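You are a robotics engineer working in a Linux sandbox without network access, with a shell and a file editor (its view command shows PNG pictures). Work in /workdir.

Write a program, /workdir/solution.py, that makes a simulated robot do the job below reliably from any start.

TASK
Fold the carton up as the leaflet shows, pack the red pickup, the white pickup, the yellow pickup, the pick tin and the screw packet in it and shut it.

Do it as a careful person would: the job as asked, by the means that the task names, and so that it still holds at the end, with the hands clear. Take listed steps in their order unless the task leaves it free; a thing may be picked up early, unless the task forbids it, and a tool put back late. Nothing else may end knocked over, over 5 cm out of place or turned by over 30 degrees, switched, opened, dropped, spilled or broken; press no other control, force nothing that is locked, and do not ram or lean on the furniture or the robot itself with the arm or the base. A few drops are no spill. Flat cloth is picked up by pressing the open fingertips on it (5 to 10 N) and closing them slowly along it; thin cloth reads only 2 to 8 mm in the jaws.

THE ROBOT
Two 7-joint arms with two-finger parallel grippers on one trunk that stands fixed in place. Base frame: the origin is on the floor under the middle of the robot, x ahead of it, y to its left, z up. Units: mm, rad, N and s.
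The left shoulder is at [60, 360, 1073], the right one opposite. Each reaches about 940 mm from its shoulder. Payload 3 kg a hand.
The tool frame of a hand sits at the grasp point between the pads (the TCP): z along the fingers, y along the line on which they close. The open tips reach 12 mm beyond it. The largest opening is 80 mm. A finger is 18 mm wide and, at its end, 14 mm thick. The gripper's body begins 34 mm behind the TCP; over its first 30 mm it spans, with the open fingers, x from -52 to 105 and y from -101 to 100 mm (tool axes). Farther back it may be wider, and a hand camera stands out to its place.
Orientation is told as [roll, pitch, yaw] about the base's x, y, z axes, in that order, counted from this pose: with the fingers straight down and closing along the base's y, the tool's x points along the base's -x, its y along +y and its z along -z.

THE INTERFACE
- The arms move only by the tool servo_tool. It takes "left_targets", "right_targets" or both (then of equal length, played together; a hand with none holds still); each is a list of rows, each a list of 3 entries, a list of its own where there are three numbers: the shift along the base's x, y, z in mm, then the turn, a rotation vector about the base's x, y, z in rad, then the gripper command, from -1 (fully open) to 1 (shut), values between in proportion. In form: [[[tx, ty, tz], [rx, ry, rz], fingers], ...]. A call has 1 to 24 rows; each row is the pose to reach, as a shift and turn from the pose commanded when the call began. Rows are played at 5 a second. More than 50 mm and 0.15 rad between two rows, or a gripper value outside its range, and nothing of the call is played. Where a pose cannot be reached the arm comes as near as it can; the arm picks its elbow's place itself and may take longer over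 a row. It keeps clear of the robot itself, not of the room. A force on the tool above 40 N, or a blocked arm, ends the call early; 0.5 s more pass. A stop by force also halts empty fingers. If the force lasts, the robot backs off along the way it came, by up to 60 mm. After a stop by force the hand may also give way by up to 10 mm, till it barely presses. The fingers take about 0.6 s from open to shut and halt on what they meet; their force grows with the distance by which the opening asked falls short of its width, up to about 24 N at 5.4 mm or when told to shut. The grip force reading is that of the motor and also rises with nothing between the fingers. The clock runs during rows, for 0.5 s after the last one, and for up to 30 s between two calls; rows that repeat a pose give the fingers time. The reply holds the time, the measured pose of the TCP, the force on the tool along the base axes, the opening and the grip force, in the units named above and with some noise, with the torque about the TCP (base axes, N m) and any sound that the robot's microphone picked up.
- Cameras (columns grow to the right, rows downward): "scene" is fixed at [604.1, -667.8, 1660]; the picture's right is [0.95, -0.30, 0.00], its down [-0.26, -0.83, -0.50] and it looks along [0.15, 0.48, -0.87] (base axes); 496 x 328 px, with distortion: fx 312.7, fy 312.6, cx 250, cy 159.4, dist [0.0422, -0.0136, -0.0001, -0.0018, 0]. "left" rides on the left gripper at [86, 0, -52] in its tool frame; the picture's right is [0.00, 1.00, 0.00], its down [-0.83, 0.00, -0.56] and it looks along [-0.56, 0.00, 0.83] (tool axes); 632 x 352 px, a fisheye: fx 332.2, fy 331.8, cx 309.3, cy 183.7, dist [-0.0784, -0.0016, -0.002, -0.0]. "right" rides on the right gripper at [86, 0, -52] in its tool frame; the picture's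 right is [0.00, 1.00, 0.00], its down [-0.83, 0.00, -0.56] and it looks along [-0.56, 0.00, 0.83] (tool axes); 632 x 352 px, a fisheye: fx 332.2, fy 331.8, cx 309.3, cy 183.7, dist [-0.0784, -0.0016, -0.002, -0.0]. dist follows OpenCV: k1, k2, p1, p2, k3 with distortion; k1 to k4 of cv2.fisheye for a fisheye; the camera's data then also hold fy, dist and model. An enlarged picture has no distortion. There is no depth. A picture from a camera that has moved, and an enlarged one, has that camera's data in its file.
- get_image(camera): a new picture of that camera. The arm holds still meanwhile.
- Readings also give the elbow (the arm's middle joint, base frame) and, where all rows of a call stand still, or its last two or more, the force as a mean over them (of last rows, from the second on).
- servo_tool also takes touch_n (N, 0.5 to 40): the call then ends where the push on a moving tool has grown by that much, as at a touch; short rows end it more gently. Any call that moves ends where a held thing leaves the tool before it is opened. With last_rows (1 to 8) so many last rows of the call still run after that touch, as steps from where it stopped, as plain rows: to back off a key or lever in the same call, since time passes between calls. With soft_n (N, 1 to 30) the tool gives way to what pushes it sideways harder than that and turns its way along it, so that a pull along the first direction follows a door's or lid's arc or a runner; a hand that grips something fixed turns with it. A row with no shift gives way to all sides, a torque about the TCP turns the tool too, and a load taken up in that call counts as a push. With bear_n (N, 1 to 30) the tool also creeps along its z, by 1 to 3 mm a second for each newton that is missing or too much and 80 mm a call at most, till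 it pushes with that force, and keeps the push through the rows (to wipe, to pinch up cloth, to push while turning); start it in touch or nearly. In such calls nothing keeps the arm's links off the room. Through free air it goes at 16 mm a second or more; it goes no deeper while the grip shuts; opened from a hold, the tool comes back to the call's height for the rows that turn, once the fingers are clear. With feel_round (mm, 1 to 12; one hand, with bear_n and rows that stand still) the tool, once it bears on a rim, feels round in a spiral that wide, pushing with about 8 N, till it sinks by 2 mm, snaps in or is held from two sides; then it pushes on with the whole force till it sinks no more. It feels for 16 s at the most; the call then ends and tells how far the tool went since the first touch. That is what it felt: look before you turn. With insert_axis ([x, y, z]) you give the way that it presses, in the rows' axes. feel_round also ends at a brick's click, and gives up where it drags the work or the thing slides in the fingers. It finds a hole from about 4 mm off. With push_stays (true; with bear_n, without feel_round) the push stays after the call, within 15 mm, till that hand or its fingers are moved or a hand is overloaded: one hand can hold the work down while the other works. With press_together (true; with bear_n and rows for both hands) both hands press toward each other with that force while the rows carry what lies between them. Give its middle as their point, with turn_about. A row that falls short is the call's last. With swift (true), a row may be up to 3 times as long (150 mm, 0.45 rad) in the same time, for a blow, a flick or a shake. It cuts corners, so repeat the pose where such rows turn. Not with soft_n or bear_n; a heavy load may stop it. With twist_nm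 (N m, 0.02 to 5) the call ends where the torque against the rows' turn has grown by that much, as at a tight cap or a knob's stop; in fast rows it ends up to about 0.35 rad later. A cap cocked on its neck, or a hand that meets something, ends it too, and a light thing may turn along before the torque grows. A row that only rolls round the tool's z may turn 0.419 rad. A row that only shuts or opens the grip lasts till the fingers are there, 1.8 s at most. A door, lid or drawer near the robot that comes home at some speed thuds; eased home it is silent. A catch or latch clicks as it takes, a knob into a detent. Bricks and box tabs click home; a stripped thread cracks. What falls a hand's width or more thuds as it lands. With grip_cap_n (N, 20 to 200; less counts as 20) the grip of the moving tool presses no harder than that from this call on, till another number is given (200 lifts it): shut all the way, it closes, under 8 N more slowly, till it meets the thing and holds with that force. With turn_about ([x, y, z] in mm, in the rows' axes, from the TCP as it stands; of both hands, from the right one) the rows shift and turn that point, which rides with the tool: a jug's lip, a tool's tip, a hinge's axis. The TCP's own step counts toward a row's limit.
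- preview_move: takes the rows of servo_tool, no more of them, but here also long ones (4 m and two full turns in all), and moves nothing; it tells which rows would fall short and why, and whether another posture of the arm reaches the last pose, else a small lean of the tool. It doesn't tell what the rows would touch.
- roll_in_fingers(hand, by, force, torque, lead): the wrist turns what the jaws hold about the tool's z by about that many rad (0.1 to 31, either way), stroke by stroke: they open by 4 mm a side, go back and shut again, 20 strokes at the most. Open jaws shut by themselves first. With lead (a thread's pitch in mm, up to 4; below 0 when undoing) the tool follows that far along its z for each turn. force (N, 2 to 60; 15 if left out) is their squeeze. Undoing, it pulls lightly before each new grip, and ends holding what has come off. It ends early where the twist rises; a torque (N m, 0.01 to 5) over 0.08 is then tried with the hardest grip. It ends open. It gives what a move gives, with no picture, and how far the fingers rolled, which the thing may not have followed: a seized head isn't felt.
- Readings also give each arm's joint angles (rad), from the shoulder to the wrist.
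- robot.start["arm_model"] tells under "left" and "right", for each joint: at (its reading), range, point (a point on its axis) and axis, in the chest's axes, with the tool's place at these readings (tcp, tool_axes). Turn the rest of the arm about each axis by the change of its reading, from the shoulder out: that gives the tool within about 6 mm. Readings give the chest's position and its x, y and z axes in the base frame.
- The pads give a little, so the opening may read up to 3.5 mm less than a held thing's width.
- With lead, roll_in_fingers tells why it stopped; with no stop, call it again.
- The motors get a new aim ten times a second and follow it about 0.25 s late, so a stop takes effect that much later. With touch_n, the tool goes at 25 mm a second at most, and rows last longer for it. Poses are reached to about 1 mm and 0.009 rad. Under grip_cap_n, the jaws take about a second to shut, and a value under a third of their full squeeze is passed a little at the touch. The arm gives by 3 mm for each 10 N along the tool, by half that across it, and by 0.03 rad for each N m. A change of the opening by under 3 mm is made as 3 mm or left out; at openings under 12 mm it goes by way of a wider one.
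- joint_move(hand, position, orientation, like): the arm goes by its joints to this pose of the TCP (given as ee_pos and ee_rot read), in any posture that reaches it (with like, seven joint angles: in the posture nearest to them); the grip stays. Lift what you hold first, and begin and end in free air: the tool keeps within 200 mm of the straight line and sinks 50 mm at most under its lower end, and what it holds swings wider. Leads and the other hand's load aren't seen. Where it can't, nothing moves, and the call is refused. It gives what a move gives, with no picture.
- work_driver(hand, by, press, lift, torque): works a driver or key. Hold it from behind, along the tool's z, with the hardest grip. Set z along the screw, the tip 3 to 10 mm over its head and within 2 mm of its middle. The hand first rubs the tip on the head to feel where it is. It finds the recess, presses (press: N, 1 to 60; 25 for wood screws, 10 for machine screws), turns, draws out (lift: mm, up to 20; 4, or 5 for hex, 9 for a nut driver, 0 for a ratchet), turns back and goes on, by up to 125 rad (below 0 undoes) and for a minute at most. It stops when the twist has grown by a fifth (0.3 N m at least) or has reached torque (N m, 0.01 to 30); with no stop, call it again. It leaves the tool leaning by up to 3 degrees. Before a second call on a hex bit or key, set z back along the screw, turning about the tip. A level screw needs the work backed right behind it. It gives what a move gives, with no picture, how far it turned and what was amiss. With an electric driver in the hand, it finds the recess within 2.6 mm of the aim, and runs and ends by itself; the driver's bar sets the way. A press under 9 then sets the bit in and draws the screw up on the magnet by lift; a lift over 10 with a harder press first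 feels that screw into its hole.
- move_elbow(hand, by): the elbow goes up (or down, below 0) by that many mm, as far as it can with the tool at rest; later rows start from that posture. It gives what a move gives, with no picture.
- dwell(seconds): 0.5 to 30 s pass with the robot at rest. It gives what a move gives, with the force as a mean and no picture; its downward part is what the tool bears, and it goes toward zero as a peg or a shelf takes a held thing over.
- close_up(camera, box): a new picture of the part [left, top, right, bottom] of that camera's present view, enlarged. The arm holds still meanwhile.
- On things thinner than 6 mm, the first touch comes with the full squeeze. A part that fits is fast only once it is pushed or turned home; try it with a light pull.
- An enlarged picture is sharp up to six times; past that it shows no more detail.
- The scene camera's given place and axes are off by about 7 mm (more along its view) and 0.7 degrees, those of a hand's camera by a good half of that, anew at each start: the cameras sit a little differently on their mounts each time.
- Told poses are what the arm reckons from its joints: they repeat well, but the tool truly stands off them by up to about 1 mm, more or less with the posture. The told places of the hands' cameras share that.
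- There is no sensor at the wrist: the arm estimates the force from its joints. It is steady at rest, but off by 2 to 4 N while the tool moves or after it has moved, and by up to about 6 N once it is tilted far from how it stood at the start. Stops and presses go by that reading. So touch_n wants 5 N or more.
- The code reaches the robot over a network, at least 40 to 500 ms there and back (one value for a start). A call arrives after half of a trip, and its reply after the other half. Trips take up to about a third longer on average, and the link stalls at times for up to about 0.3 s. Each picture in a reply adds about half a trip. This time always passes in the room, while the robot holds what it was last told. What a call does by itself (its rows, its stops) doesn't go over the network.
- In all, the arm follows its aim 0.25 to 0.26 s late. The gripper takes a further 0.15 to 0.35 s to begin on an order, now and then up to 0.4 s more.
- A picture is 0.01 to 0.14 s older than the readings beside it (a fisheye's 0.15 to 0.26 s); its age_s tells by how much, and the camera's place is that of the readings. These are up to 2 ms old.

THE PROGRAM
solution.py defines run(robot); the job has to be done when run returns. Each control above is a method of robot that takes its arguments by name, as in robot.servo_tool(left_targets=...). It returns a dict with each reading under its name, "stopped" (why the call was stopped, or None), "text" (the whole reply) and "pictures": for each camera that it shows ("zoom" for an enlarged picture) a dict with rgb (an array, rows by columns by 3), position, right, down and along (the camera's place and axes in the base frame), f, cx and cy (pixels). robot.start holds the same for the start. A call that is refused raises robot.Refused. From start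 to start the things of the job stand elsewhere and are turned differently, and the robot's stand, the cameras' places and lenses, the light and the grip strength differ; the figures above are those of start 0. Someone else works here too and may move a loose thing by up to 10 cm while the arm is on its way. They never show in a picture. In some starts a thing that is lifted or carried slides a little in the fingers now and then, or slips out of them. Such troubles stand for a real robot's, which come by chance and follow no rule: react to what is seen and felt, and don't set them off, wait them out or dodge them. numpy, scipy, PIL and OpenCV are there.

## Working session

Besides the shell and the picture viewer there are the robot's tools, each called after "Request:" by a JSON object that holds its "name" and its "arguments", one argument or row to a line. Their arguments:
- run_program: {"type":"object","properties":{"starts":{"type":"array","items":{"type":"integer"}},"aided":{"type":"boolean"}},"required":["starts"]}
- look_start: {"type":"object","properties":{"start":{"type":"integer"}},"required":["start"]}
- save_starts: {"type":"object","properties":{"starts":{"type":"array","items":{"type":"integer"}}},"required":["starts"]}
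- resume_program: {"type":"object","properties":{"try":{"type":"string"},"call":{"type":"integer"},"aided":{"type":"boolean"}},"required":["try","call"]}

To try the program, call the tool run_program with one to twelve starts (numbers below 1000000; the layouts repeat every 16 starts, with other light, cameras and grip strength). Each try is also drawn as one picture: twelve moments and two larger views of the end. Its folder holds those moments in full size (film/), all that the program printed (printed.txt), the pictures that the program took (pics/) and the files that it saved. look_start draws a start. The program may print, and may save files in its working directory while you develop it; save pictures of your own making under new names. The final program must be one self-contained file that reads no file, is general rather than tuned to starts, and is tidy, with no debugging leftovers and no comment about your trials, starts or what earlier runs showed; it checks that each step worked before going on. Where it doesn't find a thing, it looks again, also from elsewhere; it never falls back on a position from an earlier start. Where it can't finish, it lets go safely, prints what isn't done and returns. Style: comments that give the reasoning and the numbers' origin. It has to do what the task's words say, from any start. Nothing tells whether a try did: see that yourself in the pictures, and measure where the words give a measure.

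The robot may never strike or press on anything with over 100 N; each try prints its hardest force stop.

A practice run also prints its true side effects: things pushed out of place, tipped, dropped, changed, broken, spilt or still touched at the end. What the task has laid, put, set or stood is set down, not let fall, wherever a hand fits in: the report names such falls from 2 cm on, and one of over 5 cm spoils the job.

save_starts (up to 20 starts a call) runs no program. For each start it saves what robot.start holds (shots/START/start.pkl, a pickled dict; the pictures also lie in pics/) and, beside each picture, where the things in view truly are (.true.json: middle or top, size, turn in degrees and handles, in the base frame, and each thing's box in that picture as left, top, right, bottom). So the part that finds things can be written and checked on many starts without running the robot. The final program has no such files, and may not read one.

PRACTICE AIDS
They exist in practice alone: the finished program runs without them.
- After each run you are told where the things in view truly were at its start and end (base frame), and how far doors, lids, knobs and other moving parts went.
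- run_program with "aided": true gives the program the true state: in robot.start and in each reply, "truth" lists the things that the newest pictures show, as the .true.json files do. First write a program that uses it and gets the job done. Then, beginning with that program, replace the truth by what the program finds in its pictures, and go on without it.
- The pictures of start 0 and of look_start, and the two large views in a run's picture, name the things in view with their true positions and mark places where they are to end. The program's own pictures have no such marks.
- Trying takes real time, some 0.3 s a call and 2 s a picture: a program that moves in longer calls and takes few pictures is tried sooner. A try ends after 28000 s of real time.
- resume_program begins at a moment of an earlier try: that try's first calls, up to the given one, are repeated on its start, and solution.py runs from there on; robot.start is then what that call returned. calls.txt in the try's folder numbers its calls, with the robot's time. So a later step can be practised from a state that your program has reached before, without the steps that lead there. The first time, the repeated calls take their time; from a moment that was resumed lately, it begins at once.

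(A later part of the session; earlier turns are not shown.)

View /workdir/v/a.png

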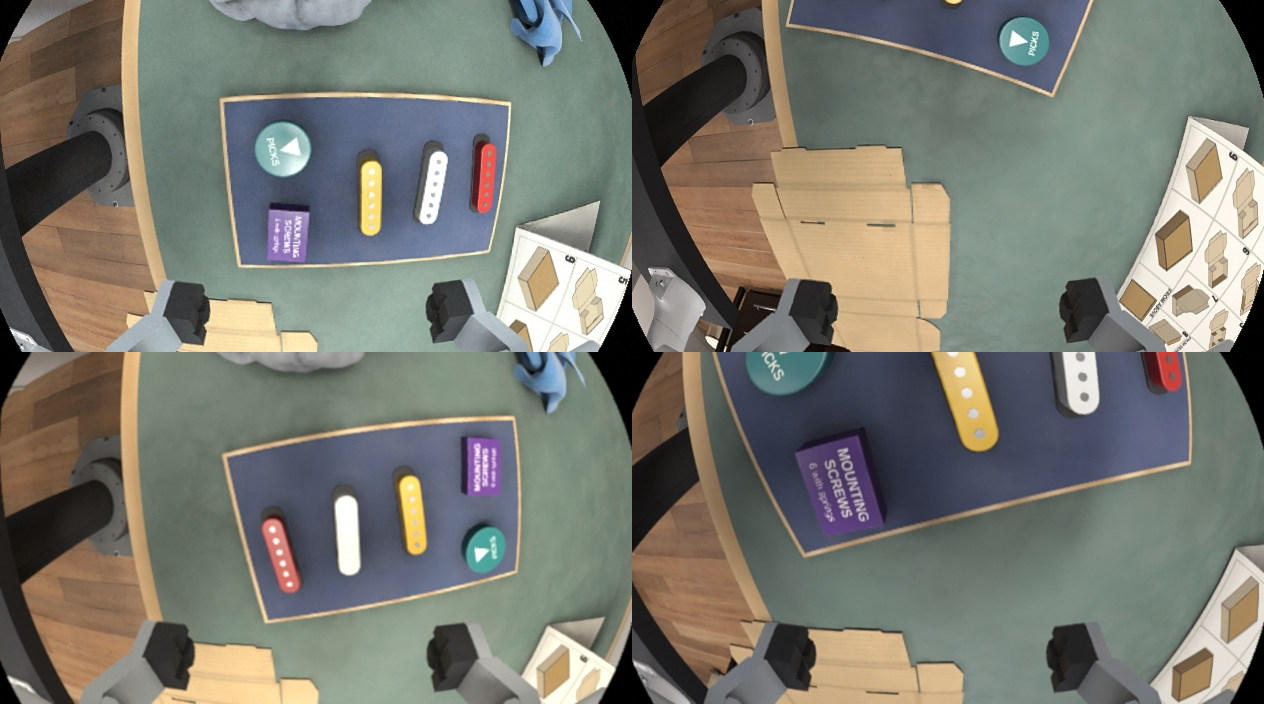

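```bash
cd /workdir; wc -l src/*.py; cat src/a_base.py src/b_model.py src/d_hands.py
```

```text
   57 src/a_base.py
  123 src/b_model.py
  246 src/c_vision.py
  157 src/d_hands.py
  254 src/e_setup.py
  223 src/f_tray.py
  193 src/g_lid.py
    7 src/x_try.py
   92 src/z_dev.py
 1352 total
"""Folds the roll-end mailer as the leaflet shows, packs five things in it and shuts it.

Units are mm, degrees and N. The carton frame has its origin under the middle of the base, +y toward
the front wall (the one that rolls over), -y toward the lid and z up. The carton is worked with its
front toward the left arm, so "near" is its side at -x and "far" its side at +x.
"""
import math
import re

import cv2
import numpy as np
from scipy.spatial.transform import Rotation

LEFT, RIGHT = 'left', 'right'
EX, EY, UP = np.eye(3)


class Trouble(Exception):
    """A step did not work out; the message says how."""


# ---------------------------------------------------------------- geometry

def vec(*parts):
    return np.array(parts, float)


def unit(v):
    return v / np.linalg.norm(v, axis=-1, keepdims=True)


def sin(angle):
    return math.sin(math.radians(angle))


def cos(angle):
    return math.cos(math.radians(angle))


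def turn(rotation_vector):
    """The rotation matrix of a rotation vector whose length is in degrees."""
    return cv2.Rodrigues(np.radians(rotation_vector))[0]


def between(a, b):
    """The rotation vector (rad, base axes) that takes the axes a to the axes b."""
    return Rotation.from_matrix(b @ a.T).as_rotvec()


def swing(start, toward, angle):
    """The direction `start`, turned by `angle` toward the direction at right angles to it."""
    return start * cos(angle) + toward * sin(angle)


def wrap(angle, period=360):
    return (angle + period / 2) % period - period / 2


# ---------------------------------------------------------------- the carton

CARD = 3.0          # thickness; this and the outlines were measured on enlarged pictures of the blank
HALF = 86.5         # middle of the base to each of its creases
WALL = 49.5         # a wall, crease to crease
LID = 161.5
WING = 41.0
FLAP = 41.5
FRONT_EAR, BACK_EAR = 84.0, -82.0       # y of the ears' creases
NEAR, FAR = -1, 1


def blank_panels():
    """name -> (parent, a point of its crease, the way out from the crease, outline), as the blank lies flat."""
    def mirrored(*points):
        return list(points) + [(-x, y) for x, y in points[::-1]]

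    panels = {
        'base': (None, None, None, mirrored((86.5, -86.5), (86.5, 86.5))),
        'front': ('base', (0, 86.5), (0, 1), mirrored((86.5, 86.5), (86.5, 136))),
        'top': ('front', (0, 136), (0, 1), mirrored((83, 136), (83, 142))),
        'inner': ('top', (0, 142), (0, 1),
                  mirrored((83.5, 142), (81, 189.7), (66, 189.7), (66, 192.8), (30, 192.8), (30, 189.7))),
        'back': ('base', (0, -86.5), (0, -1), mirrored((86.5, -136), (86.5, -86.5))),
        'lid': ('back', (0, -136), (0, -1), mirrored((82, -297.5), (82, -136))),
        'flap': ('lid', (0, -297.5), (0, -1), mirrored((66.2, -339), (76.2, -297.5)))}
    for s in (NEAR, FAR):
        def sided(*points):
            return [(s * x, y) for x, y in points][::s]

        panels['side', s] = ('base', (s * 86.5, 0), (s, 0),
                             sided((86.5, -82), (135.5, -82), (135.5, 84), (86.5, 84)))
        panels['front ear', s] = (('side', s), (0, 84), (0, 1),
                                  sided((89, 84), (133.5, 84), (133.5, 123), (123.5, 143.3), (89, 143.3)))
        panels['back ear', s] = (('side', s), (0, -82), (0, -1),
                                 sided((89, -139.8), (123.5, -139.8), (133.5, -119.5), (133.5, -82), (89, -82)))
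        panels['wing', s] = ('lid', (s * 82, 0), (s, 0),
                             sided((82, -291.5), (122.8, -276), (122.8, -183.5), (103, -152.3), (93, -143), (82, -140.5)))
    return panels


PANELS = blank_panels()
CREASES = [name for name in PANELS if name != 'base']


def panels_beyond(creases):
    """The numbers of the panels that move with these creases."""
    moved = set(creases)
    for name, (parent, *_) in PANELS.items():
        if parent in moved:
            moved.add(name)
    return [i for i, name in enumerate(PANELS) if name in moved]


def panel_map():
    """Which panel each half millimetre of the flat blank belongs to (-1: none), from (-150, -350) on."""
    labels = np.full((1120, 600), -1, np.int32)
    for i, (*_, outline) in enumerate(PANELS.values()):
        cv2.fillPoly(labels, [np.int32((vec(*outline) + (150, 350)) * 2)], i)
    return labels


def outline_samples(step=6):
    """Points along all panels' edges: the panel's number, the point, the way out, and what is joined on there."""
    rows = []
    for i, (*_, outline) in enumerate(PANELS.values()):
        for a, b in zip(vec(*outline), np.roll(outline, -1, 0)):
            length = np.linalg.norm(b - a)
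            count = int((length - 2) / step)
            dx, dy = (b - a) / length
            rows += [(i, *(a + (b - a) * (k + 1) / (count + 1)), CARD / 2, dy, -dx, 0) for k in range(count)]
    rows = np.array(rows)
    beyond = np.int32((rows[:, 1:3] + 1.2 * rows[:, 4:6] + (150, 350)) * 2)
    return rows[:, 0].astype(int), rows[:, 1:4], rows[:, 4:], PANEL_MAP[beyond[:, 1], beyond[:, 0]]


PANEL_MAP = panel_map()
EDGE_PANEL, EDGE_POINT, EDGE_OUT, EDGE_NEIGHBOUR = outline_samples()


class Carton(dict):
    """Where the carton is ('x', 'y', 'z', 'yaw') and how far each crease is folded."""

    @classmethod
    def flat(cls, x, y, z, yaw):
        return cls(dict.fromkeys(CREASES, 0.0), x=x, y=y, z=z, yaw=yaw)

    def changed(self, changes):
        return Carton({**self, **changes})

    @property
    def axes(self):
        return turn(UP * self['yaw'])

    def place(self, x, y, z):
        """A point of the carton frame, in the base frame."""
        return vec(self['x'], self['y'], self['z']) + self.axes @ vec(x, y, z)

    def frames(self):
        """For each panel, the rotation and the shift that take its flat points to the base frame."""
        done = {}
        for name, (parent, crease, out, _) in PANELS.items():
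            if parent is None:
                done[name] = self.axes, self.place(0, 0, 0)
            else:
                axes, shift = done[parent]
                pivot = vec(*crease, CARD / 2)
                fold = turn(vec(out[1], -out[0], 0) * self[name])
                done[name] = axes @ fold, shift + axes @ (pivot - fold @ pivot)
        return np.array([f[0] for f in done.values()]), np.array([f[1] for f in done.values()])

    def first_hit(self, eye, targets):
        """Which share of the way from the eye to each target is free of card (inf: all of it and beyond)."""
        nearest = np.full(len(targets), np.inf)
        for i, (axes, shift) in enumerate(zip(*self.frames())):
            start, way = (eye - shift) @ axes, (targets - eye) @ axes
            share = (CARD / 2 - start[2]) / np.where(way[:, 2] == 0, 1e-9, way[:, 2])
            cell = np.clip((start[:2] + share[:, None] * way[:, :2] + (150, 350)) * 2, 0, (599, 1119)).astype(int)
            hit = (PANEL_MAP[cell[:, 1], cell[:, 0]] == i) & (share > 0)
            nearest[hit] = np.minimum(nearest, share)[hit]
        return nearest


# ---------------------------------------------------------------- the hands

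TIP = 12.6              # the fingers end this far beyond the TCP
FINGER = 13.6           # a finger's end is this thick ...
HALF_FINGER = 9.0       # ... and twice this wide
OPEN = 80.0
GIVE = 0.6              # mm that the aim has to lie under a surface for each newton of push
SHOULDER = {LEFT: vec(60, 360, 0), RIGHT: vec(60, -360, 0)}
DOWN_AXES = np.diag([-1.0, 1.0, -1.0])
MID_YAW = {LEFT: -85, RIGHT: 50}        # the middle of what each wrist can turn through over the table


class Blocked(Trouble):
    """A move was ended by too much force, or could not be reached."""


class Slipped(Trouble):
    """What a hand held has left it."""


def pointing(yaw, lean_x=0, lean_y=0):
    """Tool axes: fingers down, turned by yaw, with the wrist leaning toward +x and +y.

    At yaw 0 the jaws close along y and the camera is on the -x side; at 90 they close along x, camera at -y.
    """
    return turn(vec(-lean_y, lean_x, 0)) @ turn(UP * yaw) @ DOWN_AXES


def yaw_and_lean(hand, axes):
    """The inverse of pointing(), with the yaw counted within this wrist's range."""
    wrist = -axes[:, 2]
    lean = unit(wrist * (1, 1, 0) + 1e-12) * math.degrees(math.acos(min(wrist[2], 1)))
    upright = turn(vec(lean[1], -lean[0], 0)) @ axes @ DOWN_AXES
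    yaw = math.degrees(math.atan2(upright[1, 0], upright[0, 0]))
    return vec(MID_YAW[hand] + wrap(yaw - MID_YAW[hand]), lean[0], lean[1])


def leading(axes, direction, opening=0):
    """The fingertips' corner (or the middle of their edge) that leads in this direction, from the TCP."""
    corners = np.array([axes @ vec(x, y * (opening / 2 + FINGER), TIP)
                        for x in (-HALF_FINGER, HALF_FINGER) for y in (-1, 1)])
    ahead = corners @ direction
    return corners[ahead > ahead.max() - 0.3].mean(0)


def to(tcp=None, axes=None, opening=None, mm=45, deg=8, wait=0):
    """One leg of a move: its end (None: as before), how far a row may go (5 rows a second), a pause after it."""
    return tcp, axes, opening, mm, deg, wait


class Hands:
    """Moves the hands to absolute poses, and keeps the poses last commanded, from which rows are counted."""

    def __init__(self, robot):
        self.robot = robot
        self.reading = robot.start
        self.clicks = 0
        self.tcp, self.axes, self.opening = {}, {}, {}
        for hand in (LEFT, RIGHT):
            self.tcp[hand], self.axes[hand] = self.measured(hand)
            self.opening[hand] = self.width(hand)

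    def measured(self, hand):
        return (vec(*self.reading[hand + '_ee_pos']),
                Rotation.from_euler('xyz', self.reading[hand + '_ee_rot']).as_matrix() @ DOWN_AXES)

    def width(self, hand):
        return self.reading[hand + '_grip_width']

    def force(self, hand):
        return vec(*self.reading[hand + '_contact_force'])

    def lag(self, hand):
        """How far the hand is held off its aim; a finer sign of contact than the force estimate."""
        return self.measured(hand)[0] - self.tcp[hand]

    def go(self, hand, *legs, **options):
        return self.together({hand: legs}, **options)

    def rows(self, paths):
        """Cut the legs of the hands' paths, which run side by side, into rows."""
        rows = [{hand: (self.tcp[hand], self.axes[hand], self.opening[hand]) for hand in paths}]
        for legs in zip(*paths.values()):
            count, pause, spans = 1, 0, {}
            for hand, (tcp, axes, opening, mm, deg, wait) in zip(paths, legs):
                tcp0, axes0, opening0 = rows[-1][hand]
                shift = np.zeros(3) if tcp is None else tcp - tcp0
                twist = np.zeros(3) if axes is None else np.degrees(between(axes0, axes))
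                spans[hand] = tcp0, shift, axes0, twist, opening0 if opening is None else opening
                count = max(count, math.ceil(max(np.linalg.norm(shift) / mm, np.linalg.norm(twist) / deg) - 1e-6))
                pause = max(pause, round(wait * 5))
            rows += [{hand: (tcp + shift * share, turn(twist * share) @ axes, opening)
                      for hand, (tcp, shift, axes, twist, opening) in spans.items()}
                     for share in [(k + 1) / count for k in range(count)] + [1] * pause]
        return rows[1:]

    def together(self, paths, carrying=False, **options):
        """Play the paths. Returns True if they were ended by a touch that was asked for."""
        rows = self.rows(paths)
        while rows:
            # A row's turn is a rotation vector from the call's start, so a call must stay well under half a turn.
            part = [row for row in rows[:24]
                    if all(np.linalg.norm(between(self.axes[h], row[h][1])) < 2.6 for h in paths)]
            targets = {h + '_targets': [[list(row[h][0] - self.tcp[h]), list(between(self.axes[h], row[h][1])),
                                         float(np.clip(1 - row[h][2] / 40, -1, 1))] for row in part] for h in paths}
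            try:
                self.reading = self.robot.servo_tool(**targets, **options)
            except self.robot.Refused as refusal:
                raise Blocked(f'a move was refused: {refusal}')
            self.clicks += str(self.reading.get('heard', '')).count('click')
            stop = self.reading['stopped'] or ''
            at = re.search(r'in row (\d+)', stop)
            done = min(int(at.group(1)), len(part)) if at else len(part)
            for hand in paths:
                self.tcp[hand], self.axes[hand], self.opening[hand] = part[done - 1][hand]
            rows = rows[done:]
            if 'as was asked' in stop:      # touches are made straight down, and the aim stays on that line
                for hand in paths:
                    self.tcp[hand] = vec(*self.tcp[hand][:2], self.measured(hand)[0][2])
                return True
            if stop or 'out of reach' in self.reading['text']:
                for hand in paths:
                    self.tcp[hand], self.axes[hand] = self.measured(hand)
                if 'left the tool' not in stop:
                    raise Blocked(stop or 'a pose was out of reach')
                if carrying:
                    raise Slipped('it slipped out of the fingers')
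                # Card that springs away under a finger is told in the same words: go on from here.
                rows = self.rows({h: [to(*(rows or part[-1:])[0][h], mm=3, deg=3)] for h in paths}) + rows[1:]
        return False

    def travel(self, hand, tcp, axes, opening, over):
        """Go to a pose through free air: up to the height `over`, across, and down."""
        start, end = yaw_and_lean(hand, self.axes[hand]), yaw_and_lean(hand, axes)
        first, last = (vec(p[0], p[1], max(p[2], over)) for p in (self.tcp[hand], tcp))
        parts = 1 + int(abs(end[0] - start[0]) // 90)       # so that the wrist turns the way that it can
        across = [to(first + (last - first) * k / parts, pointing(*(start + (end - start) * k / parts)), opening)
                  for k in range(1, parts + 1)]
        self.go(hand, to(first, mm=25), *across, to(tcp, axes, mm=25))

    def swing_elbow(self, hand, by):
        """Swing the elbow to the robot's right by about so many rad, with the tool at rest in free air."""
        like = vec(*self.reading[hand + '_joint angles']) + by * vec(-1, 0.2, 1, 0, -1.5, 0.2, 1)
        try:
            self.reading = self.robot.joint_move(
                hand=hand, position=list(self.tcp[hand]), like=list(like),
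                orientation=list(Rotation.from_matrix(self.axes[hand] @ DOWN_AXES).as_euler('xyz')))
        except self.robot.Refused as refusal:
            raise Blocked(f'a move was refused: {refusal}')
        self.tcp[hand], self.axes[hand] = self.measured(hand)

    def relieve(self, hand):
        """The legs that take the push out of a hand gently, so that nothing springs when it leaves."""
        tcp = self.measured(hand)[0]
        return to(tcp, mm=5), to(tcp + UP * 4, mm=5)
```

```bash
cd /workdir; cat src/c_vision.py src/e_setup.py
```

```text
# ---------------------------------------------------------------- seeing

# How far a hand's camera may sit off its told place and axes: as stated, with more along its view.
MOUNT = {'right': 4, 'down': 4, 'along': 10, 'pitch': 0.5, 'pan': 0.5, 'roll': 0.5}
CARD_REDNESS = 0.14     # (R-G)/(R+G) of card less that of the green mat, in light and shade alike


def tints(rgb):
    """Red against green and blue against green; as ratios they don't change in shadows."""
    red, green, blue = np.moveaxis(rgb, -1, 0)
    return np.stack([(red - green) / (red + green + 4), (blue - green) / (blue + green + 4)], -1)


def mat_tint(rgb):
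    """The commonest greenish tint of a picture of the table: the mat, with this camera's colour cast."""
    smooth = cv2.blur(rgb.astype(np.float32), (7, 7))
    tint = tints(smooth)[smooth.sum(2) > 90]
    tint = tint[(tint[:, 0] < 0) & (tint[:, 1] < 0.04)]
    if len(tint) < 2000:
        raise Trouble('the green mat is not in view')
    counts, bounds = np.histogram(tint[:, 0], 40, (-0.2, 0))
    return np.median(tint[abs(tint[:, 0] - bounds[counts.argmax()]) < 0.015], 0)


def sample(image, pixels):
    """The image's values at these pixels (any shape by 2), interpolated; 0 outside."""
    pixels = np.clip(pixels, -9, 9999).astype(np.float32)
    grid = pixels.reshape(len(pixels), -1, 2)
    values = cv2.remap(image, grid[..., 0], grid[..., 1], cv2.INTER_LINEAR)
    return values.reshape(pixels.shape[:-1] + image.shape[2:])


class View:
    """A picture of a hand's camera. `mount` is how that camera sits off its told place, in its own axes."""

    def __init__(self, picture, mount, mat):
        self.picture, self.mount = picture, mount
        self.rgb = cv2.GaussianBlur(picture['rgb'].astype(np.float32), (0, 0), 0.7)
        self.tint = (tints(self.rgb) - mat).astype(np.float32)
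        self.redness = self.tint[..., 0] / CARD_REDNESS         # 0 on the mat, 1 on card
        self.light = np.log(self.rgb.sum(2) + 30)
        rows, columns = np.indices(self.light.shape)
        inside = np.hypot(columns - picture['cx'], rows - picture['cy']) < 0.9 * picture['f']  # the lens's circle
        inside[:3] = inside[-3:] = inside[:, :3] = inside[:, -3:] = False
        self.valid = inside.astype(np.float32)

    def camera(self):
        shift, twist = np.split(vec(*(self.mount[name] for name in MOUNT)), 2)
        told = np.array([self.picture[name] for name in ('right', 'down', 'along')]).T
        return self.picture['position'] + told @ shift, told @ turn(twist)

    def project(self, points):
        """The pixels of these points, by the cv2.fisheye model."""
        eye, axes = self.camera()
        local = (points - eye) @ axes
        aside = np.maximum(np.hypot(local[..., 0], local[..., 1]), 1e-9)
        angle = np.minimum(np.arctan2(aside, local[..., 2]), 1.5)
        spread = angle * np.polyval([*self.picture['dist'][::-1], 1], angle ** 2) / aside
        focal = vec(self.picture['f'], self.picture['fy'])
        return local[..., :2] * spread[..., None] * focal + (self.picture['cx'], self.picture['cy'])

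    def cardness(self, points):
        """1 where the picture shows card at these points, -1 on the mat, 0 for grey and outside the picture."""
        pixels = self.project(points)
        return np.clip(3 * sample(self.redness, pixels) - 1.5, -1, 1) * sample(self.valid, pixels)

    def shows_mat(self, points):
        """Which points show the bare mat, and which lie in the picture at all."""
        pixels = self.project(points)
        tint = sample(cv2.blur(self.tint, (3, 3)), pixels)
        return np.linalg.norm(tint, axis=-1) < 0.045, sample(self.valid, pixels) > 0.99


def table_grid(x, y, z, step):
    """Points of a level plane; rows go with y and columns with x."""
    xs, ys = np.meshgrid(np.arange(*x, step), np.arange(*y, step))
    return np.stack([xs, ys, np.full_like(xs, z, float)], -1)


def search_carton(view, carton, yaws, reach):
    """Slide and turn the carton's outline over a top view of the table; the best place and its score (1 at most)."""
    step = 4.0
    origin = carton.place(0, 0, CARD)
    patch = table_grid((-400, 401), (-400, 401), 0, step) + origin
    covered = np.isfinite(carton.first_hit(view.camera()[0], patch.reshape(-1, 3))).reshape(patch.shape[:2])
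    rim = (cv2.dilate(covered.astype(np.uint8), np.ones((13, 13))) > 0) & ~covered
    # The rim counts as much as the inside, so that the wooden floor, red like card all over, scores nothing.
    pattern = (covered / covered.sum() - rim / rim.sum()).astype(np.float32) / 2
    span = 400 + step * round(reach / step)
    top = view.cardness(table_grid((-span, span + 1), (-span, span + 1), 0, step) + origin)
    best = (-1, carton)
    for yaw in yaws:
        turned = cv2.warpAffine(pattern, cv2.getRotationMatrix2D((100, 100), -float(yaw), 1), pattern.shape)
        _, score, _, (column, row) = cv2.minMaxLoc(cv2.matchTemplate(top, turned, cv2.TM_CCORR))
        if score > best[0]:
            best = score, carton.changed({'x': carton['x'] + column * step + 400 - span,
                                          'y': carton['y'] + row * step + 400 - span,
                                          'yaw': wrap(carton['yaw'] + yaw)})
    return best[1], best[0]


class Edges:
    """The edges that the carton should show in a view, and where the picture has them."""

    def __init__(self, view, carton):
        self.view = view
        eye = view.camera()[0]
        axes, shifts = carton.frames()
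        unfolded = (EDGE_NEIGHBOUR >= 0) & ((axes[EDGE_PANEL, :, 2] * axes[EDGE_NEIGHBOUR, :, 2]).sum(1) > cos(20))
        axes, shifts = axes[EDGE_PANEL], shifts[EDGE_PANEL]
        middle = np.einsum('nij,nj->ni', axes, EDGE_POINT) + shifts
        out, face, sight = np.einsum('nij,nj->ni', axes, EDGE_OUT), axes[..., 2], unit(eye - middle)
        # Of the two long corners of a cut edge, the outline is the one that lies farther out as seen from here.
        depth = -np.sign((out * sight).sum(1) * (face * sight).sum(1)) * CARD / 2
        point = middle + face * depth[:, None]
        along = np.cross(face, out)
        aside = unit(np.cross(along, sight))
        aside *= np.sign((aside * (out + face * depth[:, None] * 0.1)).sum(1))[:, None]
        distance = np.linalg.norm(eye - middle, axis=1)
        before, behind = np.split((carton.first_hit(eye, np.vstack([middle, point + 3 * aside])) - 1)
                                  * np.tile(distance, 2), 2)
        pixel = view.project(point)
        tangent = unit(view.project(point + along) - pixel + 1e-9)
        normal = tangent[:, ::-1] * (1, -1)
        normal *= np.sign((normal * (view.project(point + aside) - pixel)).sum(1))[:, None]
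        # Keep what isn't hidden and has either the table or clearly more distant card behind it.
        keep = ((before > -5) & (behind > 8) & (sample(view.valid, pixel) > 0.99)
                & (abs((along * sight).sum(1)) < 0.95) & ~unfolded)
        self.panel, self.point = EDGE_PANEL[keep], (EDGE_POINT + UP * depth[:, None])[keep]
        self.pixel, self.normal, self.tangent = pixel[keep], normal[keep], tangent[keep]
        self.outline = np.isinf(behind[keep])

    def strengths(self, offsets):
        """How much like an edge the picture is at these offsets (pixels) along each normal, about 0 to 1."""
        if not len(self.panel):
            return np.zeros((0, len(offsets)))
        line = self.pixel[:, None] + self.normal[:, None] * offsets[:, None]
        line = line[:, :, None] + self.tangent[:, None, None] * vec(-2, 0, 2)[:, None]
        across = 1.5 * self.normal[:, None, None]

        def drop(image):
            return (sample(image, line - across) - sample(image, line + across)).mean(2)

        # Against the mat the change of tint is sure. Against wood or other card there is only that of shade.
        reddish = np.minimum(*(sample(self.view.redness, line + side).mean(2) for side in (-across, across))) > 0.65
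        shade = np.minimum(abs(drop(self.view.light)) * 1.5, 0.6) * reddish
        strength = np.maximum(drop(self.view.redness) * (self.outline[:, None] & ~reddish), shade)
        return strength * (sample(self.view.valid, line).min(2) > 0.99)

    def find(self, reach):
        """Look up to `reach` pixels to both sides for the picture's edge; near ones are preferred."""
        offsets = np.arange(-reach - 1, reach + 1.1, 0.5)
        strength = self.strengths(offsets)
        peak = np.zeros_like(strength)
        peak[:, 1:-1] = strength[:, 1:-1] * (strength[:, 1:-1] >= np.maximum(strength[:, :-2], strength[:, 2:]))
        at = (peak * np.exp(-0.5 * (offsets / reach) ** 2)).argmax(1)
        height = peak[np.arange(len(at)), at]
        top = np.maximum(strength - 0.6 * height[:, None], 0) * (abs(offsets - offsets[at, None]) <= 2)
        self.offset = (top * offsets).sum(1) / (top.sum(1) + 1e-9)
        on_mat = sample(self.view.redness, (self.pixel + self.normal * (self.offset[:, None] + 3))[:, None])[:, 0] < 0.3
        self.weight = np.clip((height - 0.15) * 2.5, 0, 1) * np.where(on_mat, 1, 0.2)

    def misfit(self, frames):
        """How far (pixels) the edges of a carton with these panel frames lie off the found ones."""
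        axes, shifts = frames
        point = np.einsum('nij,nj->ni', axes[self.panel], self.point) + shifts[self.panel]
        return ((self.view.project(point) - self.pixel) * self.normal).sum(1) - self.offset


def fit_carton(views, carton, spreads, mounts=(), reaches=(14, 8, 4, 3), ignore=()):
    """Fit the carton to its edges in the views.

    `spreads` names the values that may change, each with how far off it is likely to be. The camera mounts
    in `mounts` are fitted too, in place; the panels beyond the creases in `ignore` are left out.
    Returns the carton and the share of its outline that was found.
    """
    carton = Carton(carton)
    free = [(carton, name, carton[name], spread) for name, spread in spreads.items()]
    free += [(mount, name, 0, spread) for mount in mounts for name, spread in MOUNT.items()]
    stiffness = np.array([spread ** -2.0 for *_, spread in free])

    def misfit():
        frames = carton.frames()
        return np.concatenate([e.misfit(frames) for e in edges])

    for reach in reaches:
        edges = [Edges(view, carton) for view in views]
        for e in edges:
            e.find(reach)
        weight = np.concatenate([e.weight * ~np.isin(e.panel, panels_beyond(ignore)) for e in edges])
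        now, slopes = misfit(), []
        for owner, name, *_ in free:
            owner[name] += 0.05
            slopes.append((misfit() - now) / 0.05)
            owner[name] -= 0.05
        slopes = np.array(slopes).T
        off_prior = np.array([owner[name] - prior for owner, name, prior, _ in free])
        change = np.zeros(len(free))
        for scale in np.linspace(reach, reach / 5, 6):      # wrong matches lose their weight step by step
            trust = weight / (1 + ((now + slopes @ change) / scale) ** 2) ** 2
            change = -np.linalg.solve(slopes.T * trust @ slopes + np.diag(stiffness),
                                      slopes.T @ (trust * now) + stiffness * off_prior)
        for (owner, name, *_), step in zip(free, change):
            owner[name] += step
    found = ((abs(misfit()) < 2) & (weight > 0.04))[np.concatenate([e.outline for e in edges])]
    return carton, found.sum() / max(len(found), 30)


def scan_crease(views, carton, crease, angles):
    """The angle, of those given, at which the edges of this crease's panels match the views best."""
    scores = []
    for angle in angles:
        score = 0
        for view in views:
            edges = Edges(view, carton.changed({crease: angle}))
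            strength = np.minimum(edges.strengths(vec(-2, -1, 0, 1, 2)).max(1), 0.5)
            score += (strength - 0.12)[np.isin(edges.panel, panels_beyond([crease]))].sum()     # grain: up to 0.12
        scores.append(score)
    return float(angles[int(np.argmax(scores))])


def table_front(views, z):
    """The table's front edge: its x at y = 0 and how far it is turned.

    It is found where the mat begins; the wooden border round the mat is 24 mm wide.
    """
    grid = table_grid((420, 760), (-640, 60), z, 2.0)
    points = []
    for view in views:
        mat, seen = view.shows_mat(grid)
        mat = cv2.morphologyEx((mat & seen).astype(np.uint8), cv2.MORPH_OPEN, np.ones((5, 3)))
        wood = view.cardness(grid) > 0.5
        for row, column in enumerate(mat.argmax(1)):
            if column > 6 and wood[row, column - 5:column - 2].all():
                points.append(grid[row, column, :2] - (1, 0))
    if len(points) < 60:
        raise Trouble("the table's front edge is not in view")
    x, y = np.array(points).T
    # Where the blank covers the border the mat seems to begin farther out, so take the line that most rows share.
    lines = [(slope, middle) for slope in np.arange(-0.3, 0.3, 0.01) for middle in np.arange(440, 720, 2.0)]
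    slope, middle = max(lines, key=lambda k: np.sum(abs(x - k[1] - k[0] * y) < 3) - np.sum(x - k[1] - k[0] * y < -6))
    near = abs(x - middle - slope * y) < 4
    slope, middle = np.polyfit(y[near], x[near], 1)
    return middle - 24, -math.degrees(math.atan(slope))


# ---------------------------------------------------------------- the job

POSE_SPREAD = {'x': 15, 'y': 15, 'yaw': 4}
OVERHANG_AT = 62        # the blank is folded with its middle this far in from the table's front edge


class Bench:
    """What is known of the table and the carton, and the looks and small moves that all steps share."""

    def __init__(self, robot):
        self.robot = robot
        self.hands = Hands(robot)
        self.mount = {hand: dict.fromkeys(MOUNT, 0.0) for hand in (LEFT, RIGHT)}
        self.mat = {}
        self.pressing = {}          # the hands that hold card down, and at which point
        self.carton = None
        self.front = None           # the table's front edge, as a frame with +x across the table
        self.room = None            # in that frame, the y up to which the table is clear beyond the carton

    # -- small moves, given in the carton frame

    def axes(self, yaw, lean_x=0, lean_y=0):
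        return self.carton.axes @ pointing(yaw, lean_x, lean_y)

    def height(self, above):
        return self.carton['z'] + above

    def park(self, hand):
        """Out of the other hand's way, and of its camera's."""
        side = 1 if hand == LEFT else -1
        place = vec(520, 200 if hand == LEFT else -560, 1020)
        self.hands.travel(hand, place, pointing(-90 * side), OPEN, over=self.hands.tcp[hand][2] + 60)

    def press(self, hand, point, axes, opening, force, over=110):
        """Hold the card down with the fingertips."""
        if hand in self.pressing:
            return
        tcp = self.carton.place(*point) - leading(axes, -UP, opening)
        self.hands.travel(hand, tcp + UP * 20, axes, opening, self.height(over))
        # A pressing arm creeps away from its shoulder by a quarter of its give, so aim that much nearer.
        inward = unit((SHOULDER[hand] - tcp) * (1, 1, 0))
        self.hands.go(hand, to(tcp + UP * 5, mm=15), to(tcp + (inward / 4 - UP) * force * GIVE, mm=2))
        if self.hands.lag(hand)[2] < force * GIVE / 3:
            raise Trouble('the holding hand found nothing to press on')
        self.pressing[hand] = point

    def lift_off(self, hand, by=80):
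        self.pressing.pop(hand, None)
        self.hands.go(hand, *self.hands.relieve(hand), to(self.hands.measured(hand)[0] + UP * by, mm=30))

    def let_go(self):
        """After trouble: take the pushes out, open what is pinched and draw both hands back along their fingers."""
        for hand in (RIGHT, LEFT):
            try:
                if hand in self.pressing:
                    self.lift_off(hand)
                    continue
                tcp, axes = self.hands.measured(hand)
                if self.carton and tcp[2] < self.height(200):
                    pinches = self.hands.opening[hand] < self.hands.width(hand) - 1.5
                    self.hands.go(hand, to(tcp, opening=self.hands.width(hand) + 14 * pinches, mm=5, wait=0.6),
                                  to(tcp - axes[:, 2] * 60, mm=12), to(tcp - axes[:, 2] * 60 + UP * 30))
            except Blocked:
                continue

    def achieve(self, what, is_done, act, tries=3):
        """Act till the check passes. After a blocked move the hands are taken off and the step starts afresh."""
        reason = 'it did not stay'
        for attempt in range(tries + 1):
            try:
                if is_done():
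                    return
                if attempt < tries:
                    act(attempt)
            except Trouble as trouble:
                reason = trouble
                self.let_go()
        raise Trouble(f'{what} ({reason})')

    # -- looks

    def view(self, hand):
        # A picture is up to 0.26 s older than the readings, so the arm has to have stood still before.
        self.hands.go(hand, to(wait=0.2))
        picture = self.robot.get_image(camera=hand)['pictures'][hand]
        if hand not in self.mat:
            self.mat[hand] = mat_tint(picture['rgb'])
        return View(picture, self.mount[hand], self.mat[hand])

    def view_from(self, hand, tcp, axes, over=110):
        self.hands.travel(hand, tcp, axes, OPEN, self.height(over))
        return self.view(hand)

    def observe(self, hand, point, angles, scans=(), loose=(), over=110):
        """Look at the carton from a pose in its own frame, and bring its place and creases up to date.

        `scans` maps the creases whose angle is in doubt to their possible range; those in `loose` are only refined.
        """
        views = []
        for shift in (vec(0, 0, 0), vec(-30, 0, 60), vec(30, 0, 110)):      # from elsewhere, if it isn't found
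            views.append(self.view_from(hand, self.carton.place(*(shift + point)), self.axes(*angles), over))
            carton, share = self.interpret(views, self.carton, dict(scans), loose)
            if share < 0.6:     # someone may have moved it
                moved, _ = search_carton(views[-1], self.carton, np.arange(-45, 46, 3), 140)
                carton, share = max((carton, share), self.interpret(views, moved, dict(scans), loose),
                                    key=lambda result: result[1])
            if share >= 0.4:
                self.carton = carton
                return views[-1]
        raise Trouble('the carton is not where it was, nor near there')

    @staticmethod
    def interpret(views, expected, scans, loose):
        """The carton's place and the creases' angles mislead each other, so each is tried first in turn."""
        results = []
        for carton in (fit_carton(views, expected, POSE_SPREAD, reaches=(16, 8, 4), ignore=scans)[0], Carton(expected)):
            for crease, (low, high) in scans.items():
                carton[crease] = scan_crease(views, carton, crease, np.arange(low, high + 1, 2.0))
            spreads = {**POSE_SPREAD, **dict.fromkeys([*scans, *loose], 5)}
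            results.append(fit_carton(views, carton, spreads, reaches=(8, 4, 3)))
        return max(results, key=lambda result: result[1])

    # -- finding the blank

    def find_blank(self):
        """Look over the table ahead for the flat blank, at any turn and on any usual table height."""
        for x, y in ((720, -240), (700, 0), (680, -460)):
            self.hands.travel(RIGHT, vec(x, y, 1030), pointing(0, 20), OPEN, over=1030)
            view = self.view(RIGHT)
            found = [search_carton(view, Carton.flat(x, y, z, 0), np.arange(-180, 180, 4), 260)
                     for z in (700, 740, 780)]
            blank, share = fit_carton([view], max(found, key=lambda result: result[1])[0],
                                      {'x': 50, 'y': 50, 'z': 30, 'yaw': 10}, reaches=(20, 14, 8, 4, 3))
            if share > 0.55:
                self.carton = blank
                return view
        raise Trouble('the blank was not found')

    def survey(self):
        """Find the blank, and use its known outline to learn how the right camera really sits."""
        self.park(LEFT)
        views = [self.find_blank()]
        middle = self.carton.place(0, -75, 0)
        for shift, angles in (((-30, -30, 160), (90, -10, -15)), ((-90, 0, 220), (180, -10, 0)),
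                              ((-40, 60, 200), (90, 0, 0))):
            views.append(self.view_from(RIGHT, middle + shift, pointing(*angles)))
        spreads = {'x': 50, 'y': 50, 'yaw': 10}
        self.carton, _ = fit_carton(views, self.carton, {**spreads, 'z': 30}, [self.mount[RIGHT]], (20, 12, 6, 3))
        # Pictures can't tell a lower table from a camera set further back; a touch does.
        tcp = self.carton.place(0, 0, CARD + TIP)
        self.hands.travel(RIGHT, tcp + UP * 25, pointing(90), 0, self.height(110))
        if not self.hands.go(RIGHT, to(tcp + UP * 12, mm=5), to(tcp - UP * 20, mm=1.2), touch_n=6):
            raise Trouble('the table was not felt')
        self.hands.go(RIGHT, to(self.hands.tcp[RIGHT] - UP * 3, mm=1.5, wait=0.4))
        self.carton['z'] = self.hands.measured(RIGHT)[0][2] - TIP - CARD + 0.3 * self.hands.lag(RIGHT)[2]
        self.report('touch', RIGHT, ())
        self.lift_off(RIGHT)
        self.carton, _ = fit_carton(views, self.carton, spreads, [self.mount[RIGHT]], (12, 6, 3, 3))
        if min(fit_carton([view], self.carton, POSE_SPREAD, reaches=(3,))[1] for view in views) < 0.45:
            raise Trouble('the pictures of the blank do not agree')
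        x, yaw = table_front(views, self.carton['z'])
        self.front = Carton.flat(x, 0, self.carton['z'], yaw)
        self.room = self.clear_up_to(views)

    def on_table(self):
        """The carton's distance in from the table's front edge, its place along it and its turn against it."""
        x, y, _ = self.front.axes.T @ (self.carton.place(0, 0, 0) - self.front.place(0, 0, 0))
        return x, y, wrap(self.carton['yaw'] - self.front['yaw'])

    def laid_at(self, x, y, yaw=0):
        """The carton as it would lie at such a place on the table."""
        x, y, _ = self.front.place(x, y, 0)
        return self.carton.changed({'x': x, 'y': y, 'yaw': self.front['yaw'] + yaw})

    def clear_up_to(self, views):
        """How far toward the left the strip of table that the carton needs shows bare mat (or the carton)."""
        step, start = 3.0, self.on_table()[1]
        grid = table_grid((32, 200), (start, start + 420), 0, step) @ self.front.axes.T + self.front.place(0, 0, 0)
        clear = np.zeros(grid.shape[:2], bool)
        for view in views:
            clear |= np.logical_and(*view.shows_mat(grid))
        covered = np.isfinite(self.carton.first_hit(views[-1].camera()[0], grid.reshape(-1, 3))).reshape(clear.shape)
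        clear |= cv2.dilate(covered.astype(np.uint8), np.ones((5, 5))) > 0
        taken = cv2.morphologyEx((~clear).astype(np.uint8), cv2.MORPH_OPEN, np.ones((4, 4))).any(1)
        return start + step * (taken.argmax() if taken.any() else len(taken))

    # -- bringing the blank to the table's edge

    def shove(self, contacts, goal):
        """Push the blank to the goal with the two open fingers on these two points of its edge."""
        a, b = vec(*contacts[0], 0), vec(*contacts[1], 0)
        way = np.cross(UP, unit(b - a))
        opening = np.linalg.norm(b - a) - FINGER
        yaw = wrap(math.degrees(math.atan2(way[1], way[0])) - 45, 180) + 45
        # Leaning the way of the push makes the fingertips' lowest edge lead, which the 3 mm card needs.
        axes = pointing(yaw, *(way[:2] * (18 if way[0] < -0.5 else 6)))

        def pose(carton, back=0):
            turned = carton.axes @ axes
            tip = turned @ vec(HALF_FINGER * np.sign(axes[:, 0] @ way), 0, TIP)
            return carton.place(*((a + b) / 2 - way * back)) - tip, turned

        tcp, turned = pose(self.carton, back=9)
        self.hands.travel(RIGHT, tcp + UP * 25, turned, opening, self.height(90))
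        self.hands.go(RIGHT, to(tcp + UP * 5, mm=15), to(tcp, mm=2), to(pose(self.carton)[0], mm=4),
                      to(*pose(goal), mm=8, deg=1.7), to(pose(goal, back=6)[0] + UP * 3, mm=6),
                      to(pose(goal, back=6)[0] + UP * 60))
        self.carton = goal

    def next_shove(self):
        """Which edge to push and where to, or None if the blank lies right."""
        x, y, yaw = self.on_table()
        far_side = (135.5, -22), (133.5, -112)
        # The front end must clear what lies beyond it; farther right than -295 the left hand can't reach the base.
        y_most = min(self.room - 205, -160)
        y_least = min(-295, y_most - 16)
        if abs(yaw) > 7 and x > OVERHANG_AT + 15:
            # Pushed about 150 mm off its middle, the blank turns about a point as far off on the other side.
            contacts, pivot = (((122.8, -190), (122.8, -268)), 70) if yaw > 0 else (((135.5, 30), (133.5, 116)), -225)
            if np.linalg.norm((self.carton.place(*contacts[0], 0) - SHOULDER[RIGHT])[:2]) > 800:
                return far_side[::-1], self.laid_at(x - 45 * cos(yaw), y - 45 * sin(yaw), yaw * 0.85)
            left = yaw - np.clip(yaw, -22, 22)
            return (sorted(contacts, key=lambda p: p[1]),
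                    self.laid_at(x - pivot * (sin(yaw) - sin(left)), y + pivot * (cos(yaw) - cos(left)), left))
        if y > y_most:
            return ((45, 192.8), (-45, 192.8)), self.laid_at(x, max(y_most - 12, (y_most + y_least) / 2))
        if y < y_least:
            return ((-45, -339), (45, -339)), self.laid_at(x, min(y_least + 25, (y_most + y_least) / 2))
        if x < OVERHANG_AT - 5 or (abs(yaw) > 2.5 and x < OVERHANG_AT + 3):
            return ((-135.5, -22), (-133.5, -112)), self.laid_at(OVERHANG_AT + 8 + 3 * abs(yaw), y)
        if x > OVERHANG_AT + 3:
            return far_side[::-1], self.laid_at(OVERHANG_AT, y)
        return None

    def lay_blank(self):
        """Lay the blank square to the table, its near edges over the front edge, where a finger gets under them."""
        def lies_right():
            self.observe(RIGHT, (10, -50, 230), (0, 15, 0))
            return self.next_shove() is None

        self.achieve('laying the blank at the edge', lies_right, lambda _: self.shove(*self.next_shove()), tries=10)

    def calibrate_left(self):
        """The blank's place is known by now, so its outline tells how the left camera sits."""
        self.park(RIGHT)
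        views = [self.view_from(LEFT, self.carton.place(*point), self.axes(*angles))
                 for point, angles in (((20, 90, 210), (0, 10, 10)), ((10, 110, 190), (-90, 0, 0)),
                                       ((-20, 110, 210), (-170, -10, 10)))]
        self.carton, share = fit_carton(views, self.carton, {'x': 0.2, 'y': 0.2, 'yaw': 0.05}, [self.mount[LEFT]],
                                        (24, 20, 12, 6, 3, 3))
        if share < 0.5:
            raise Trouble("the left camera's pictures of the blank do not agree")
```

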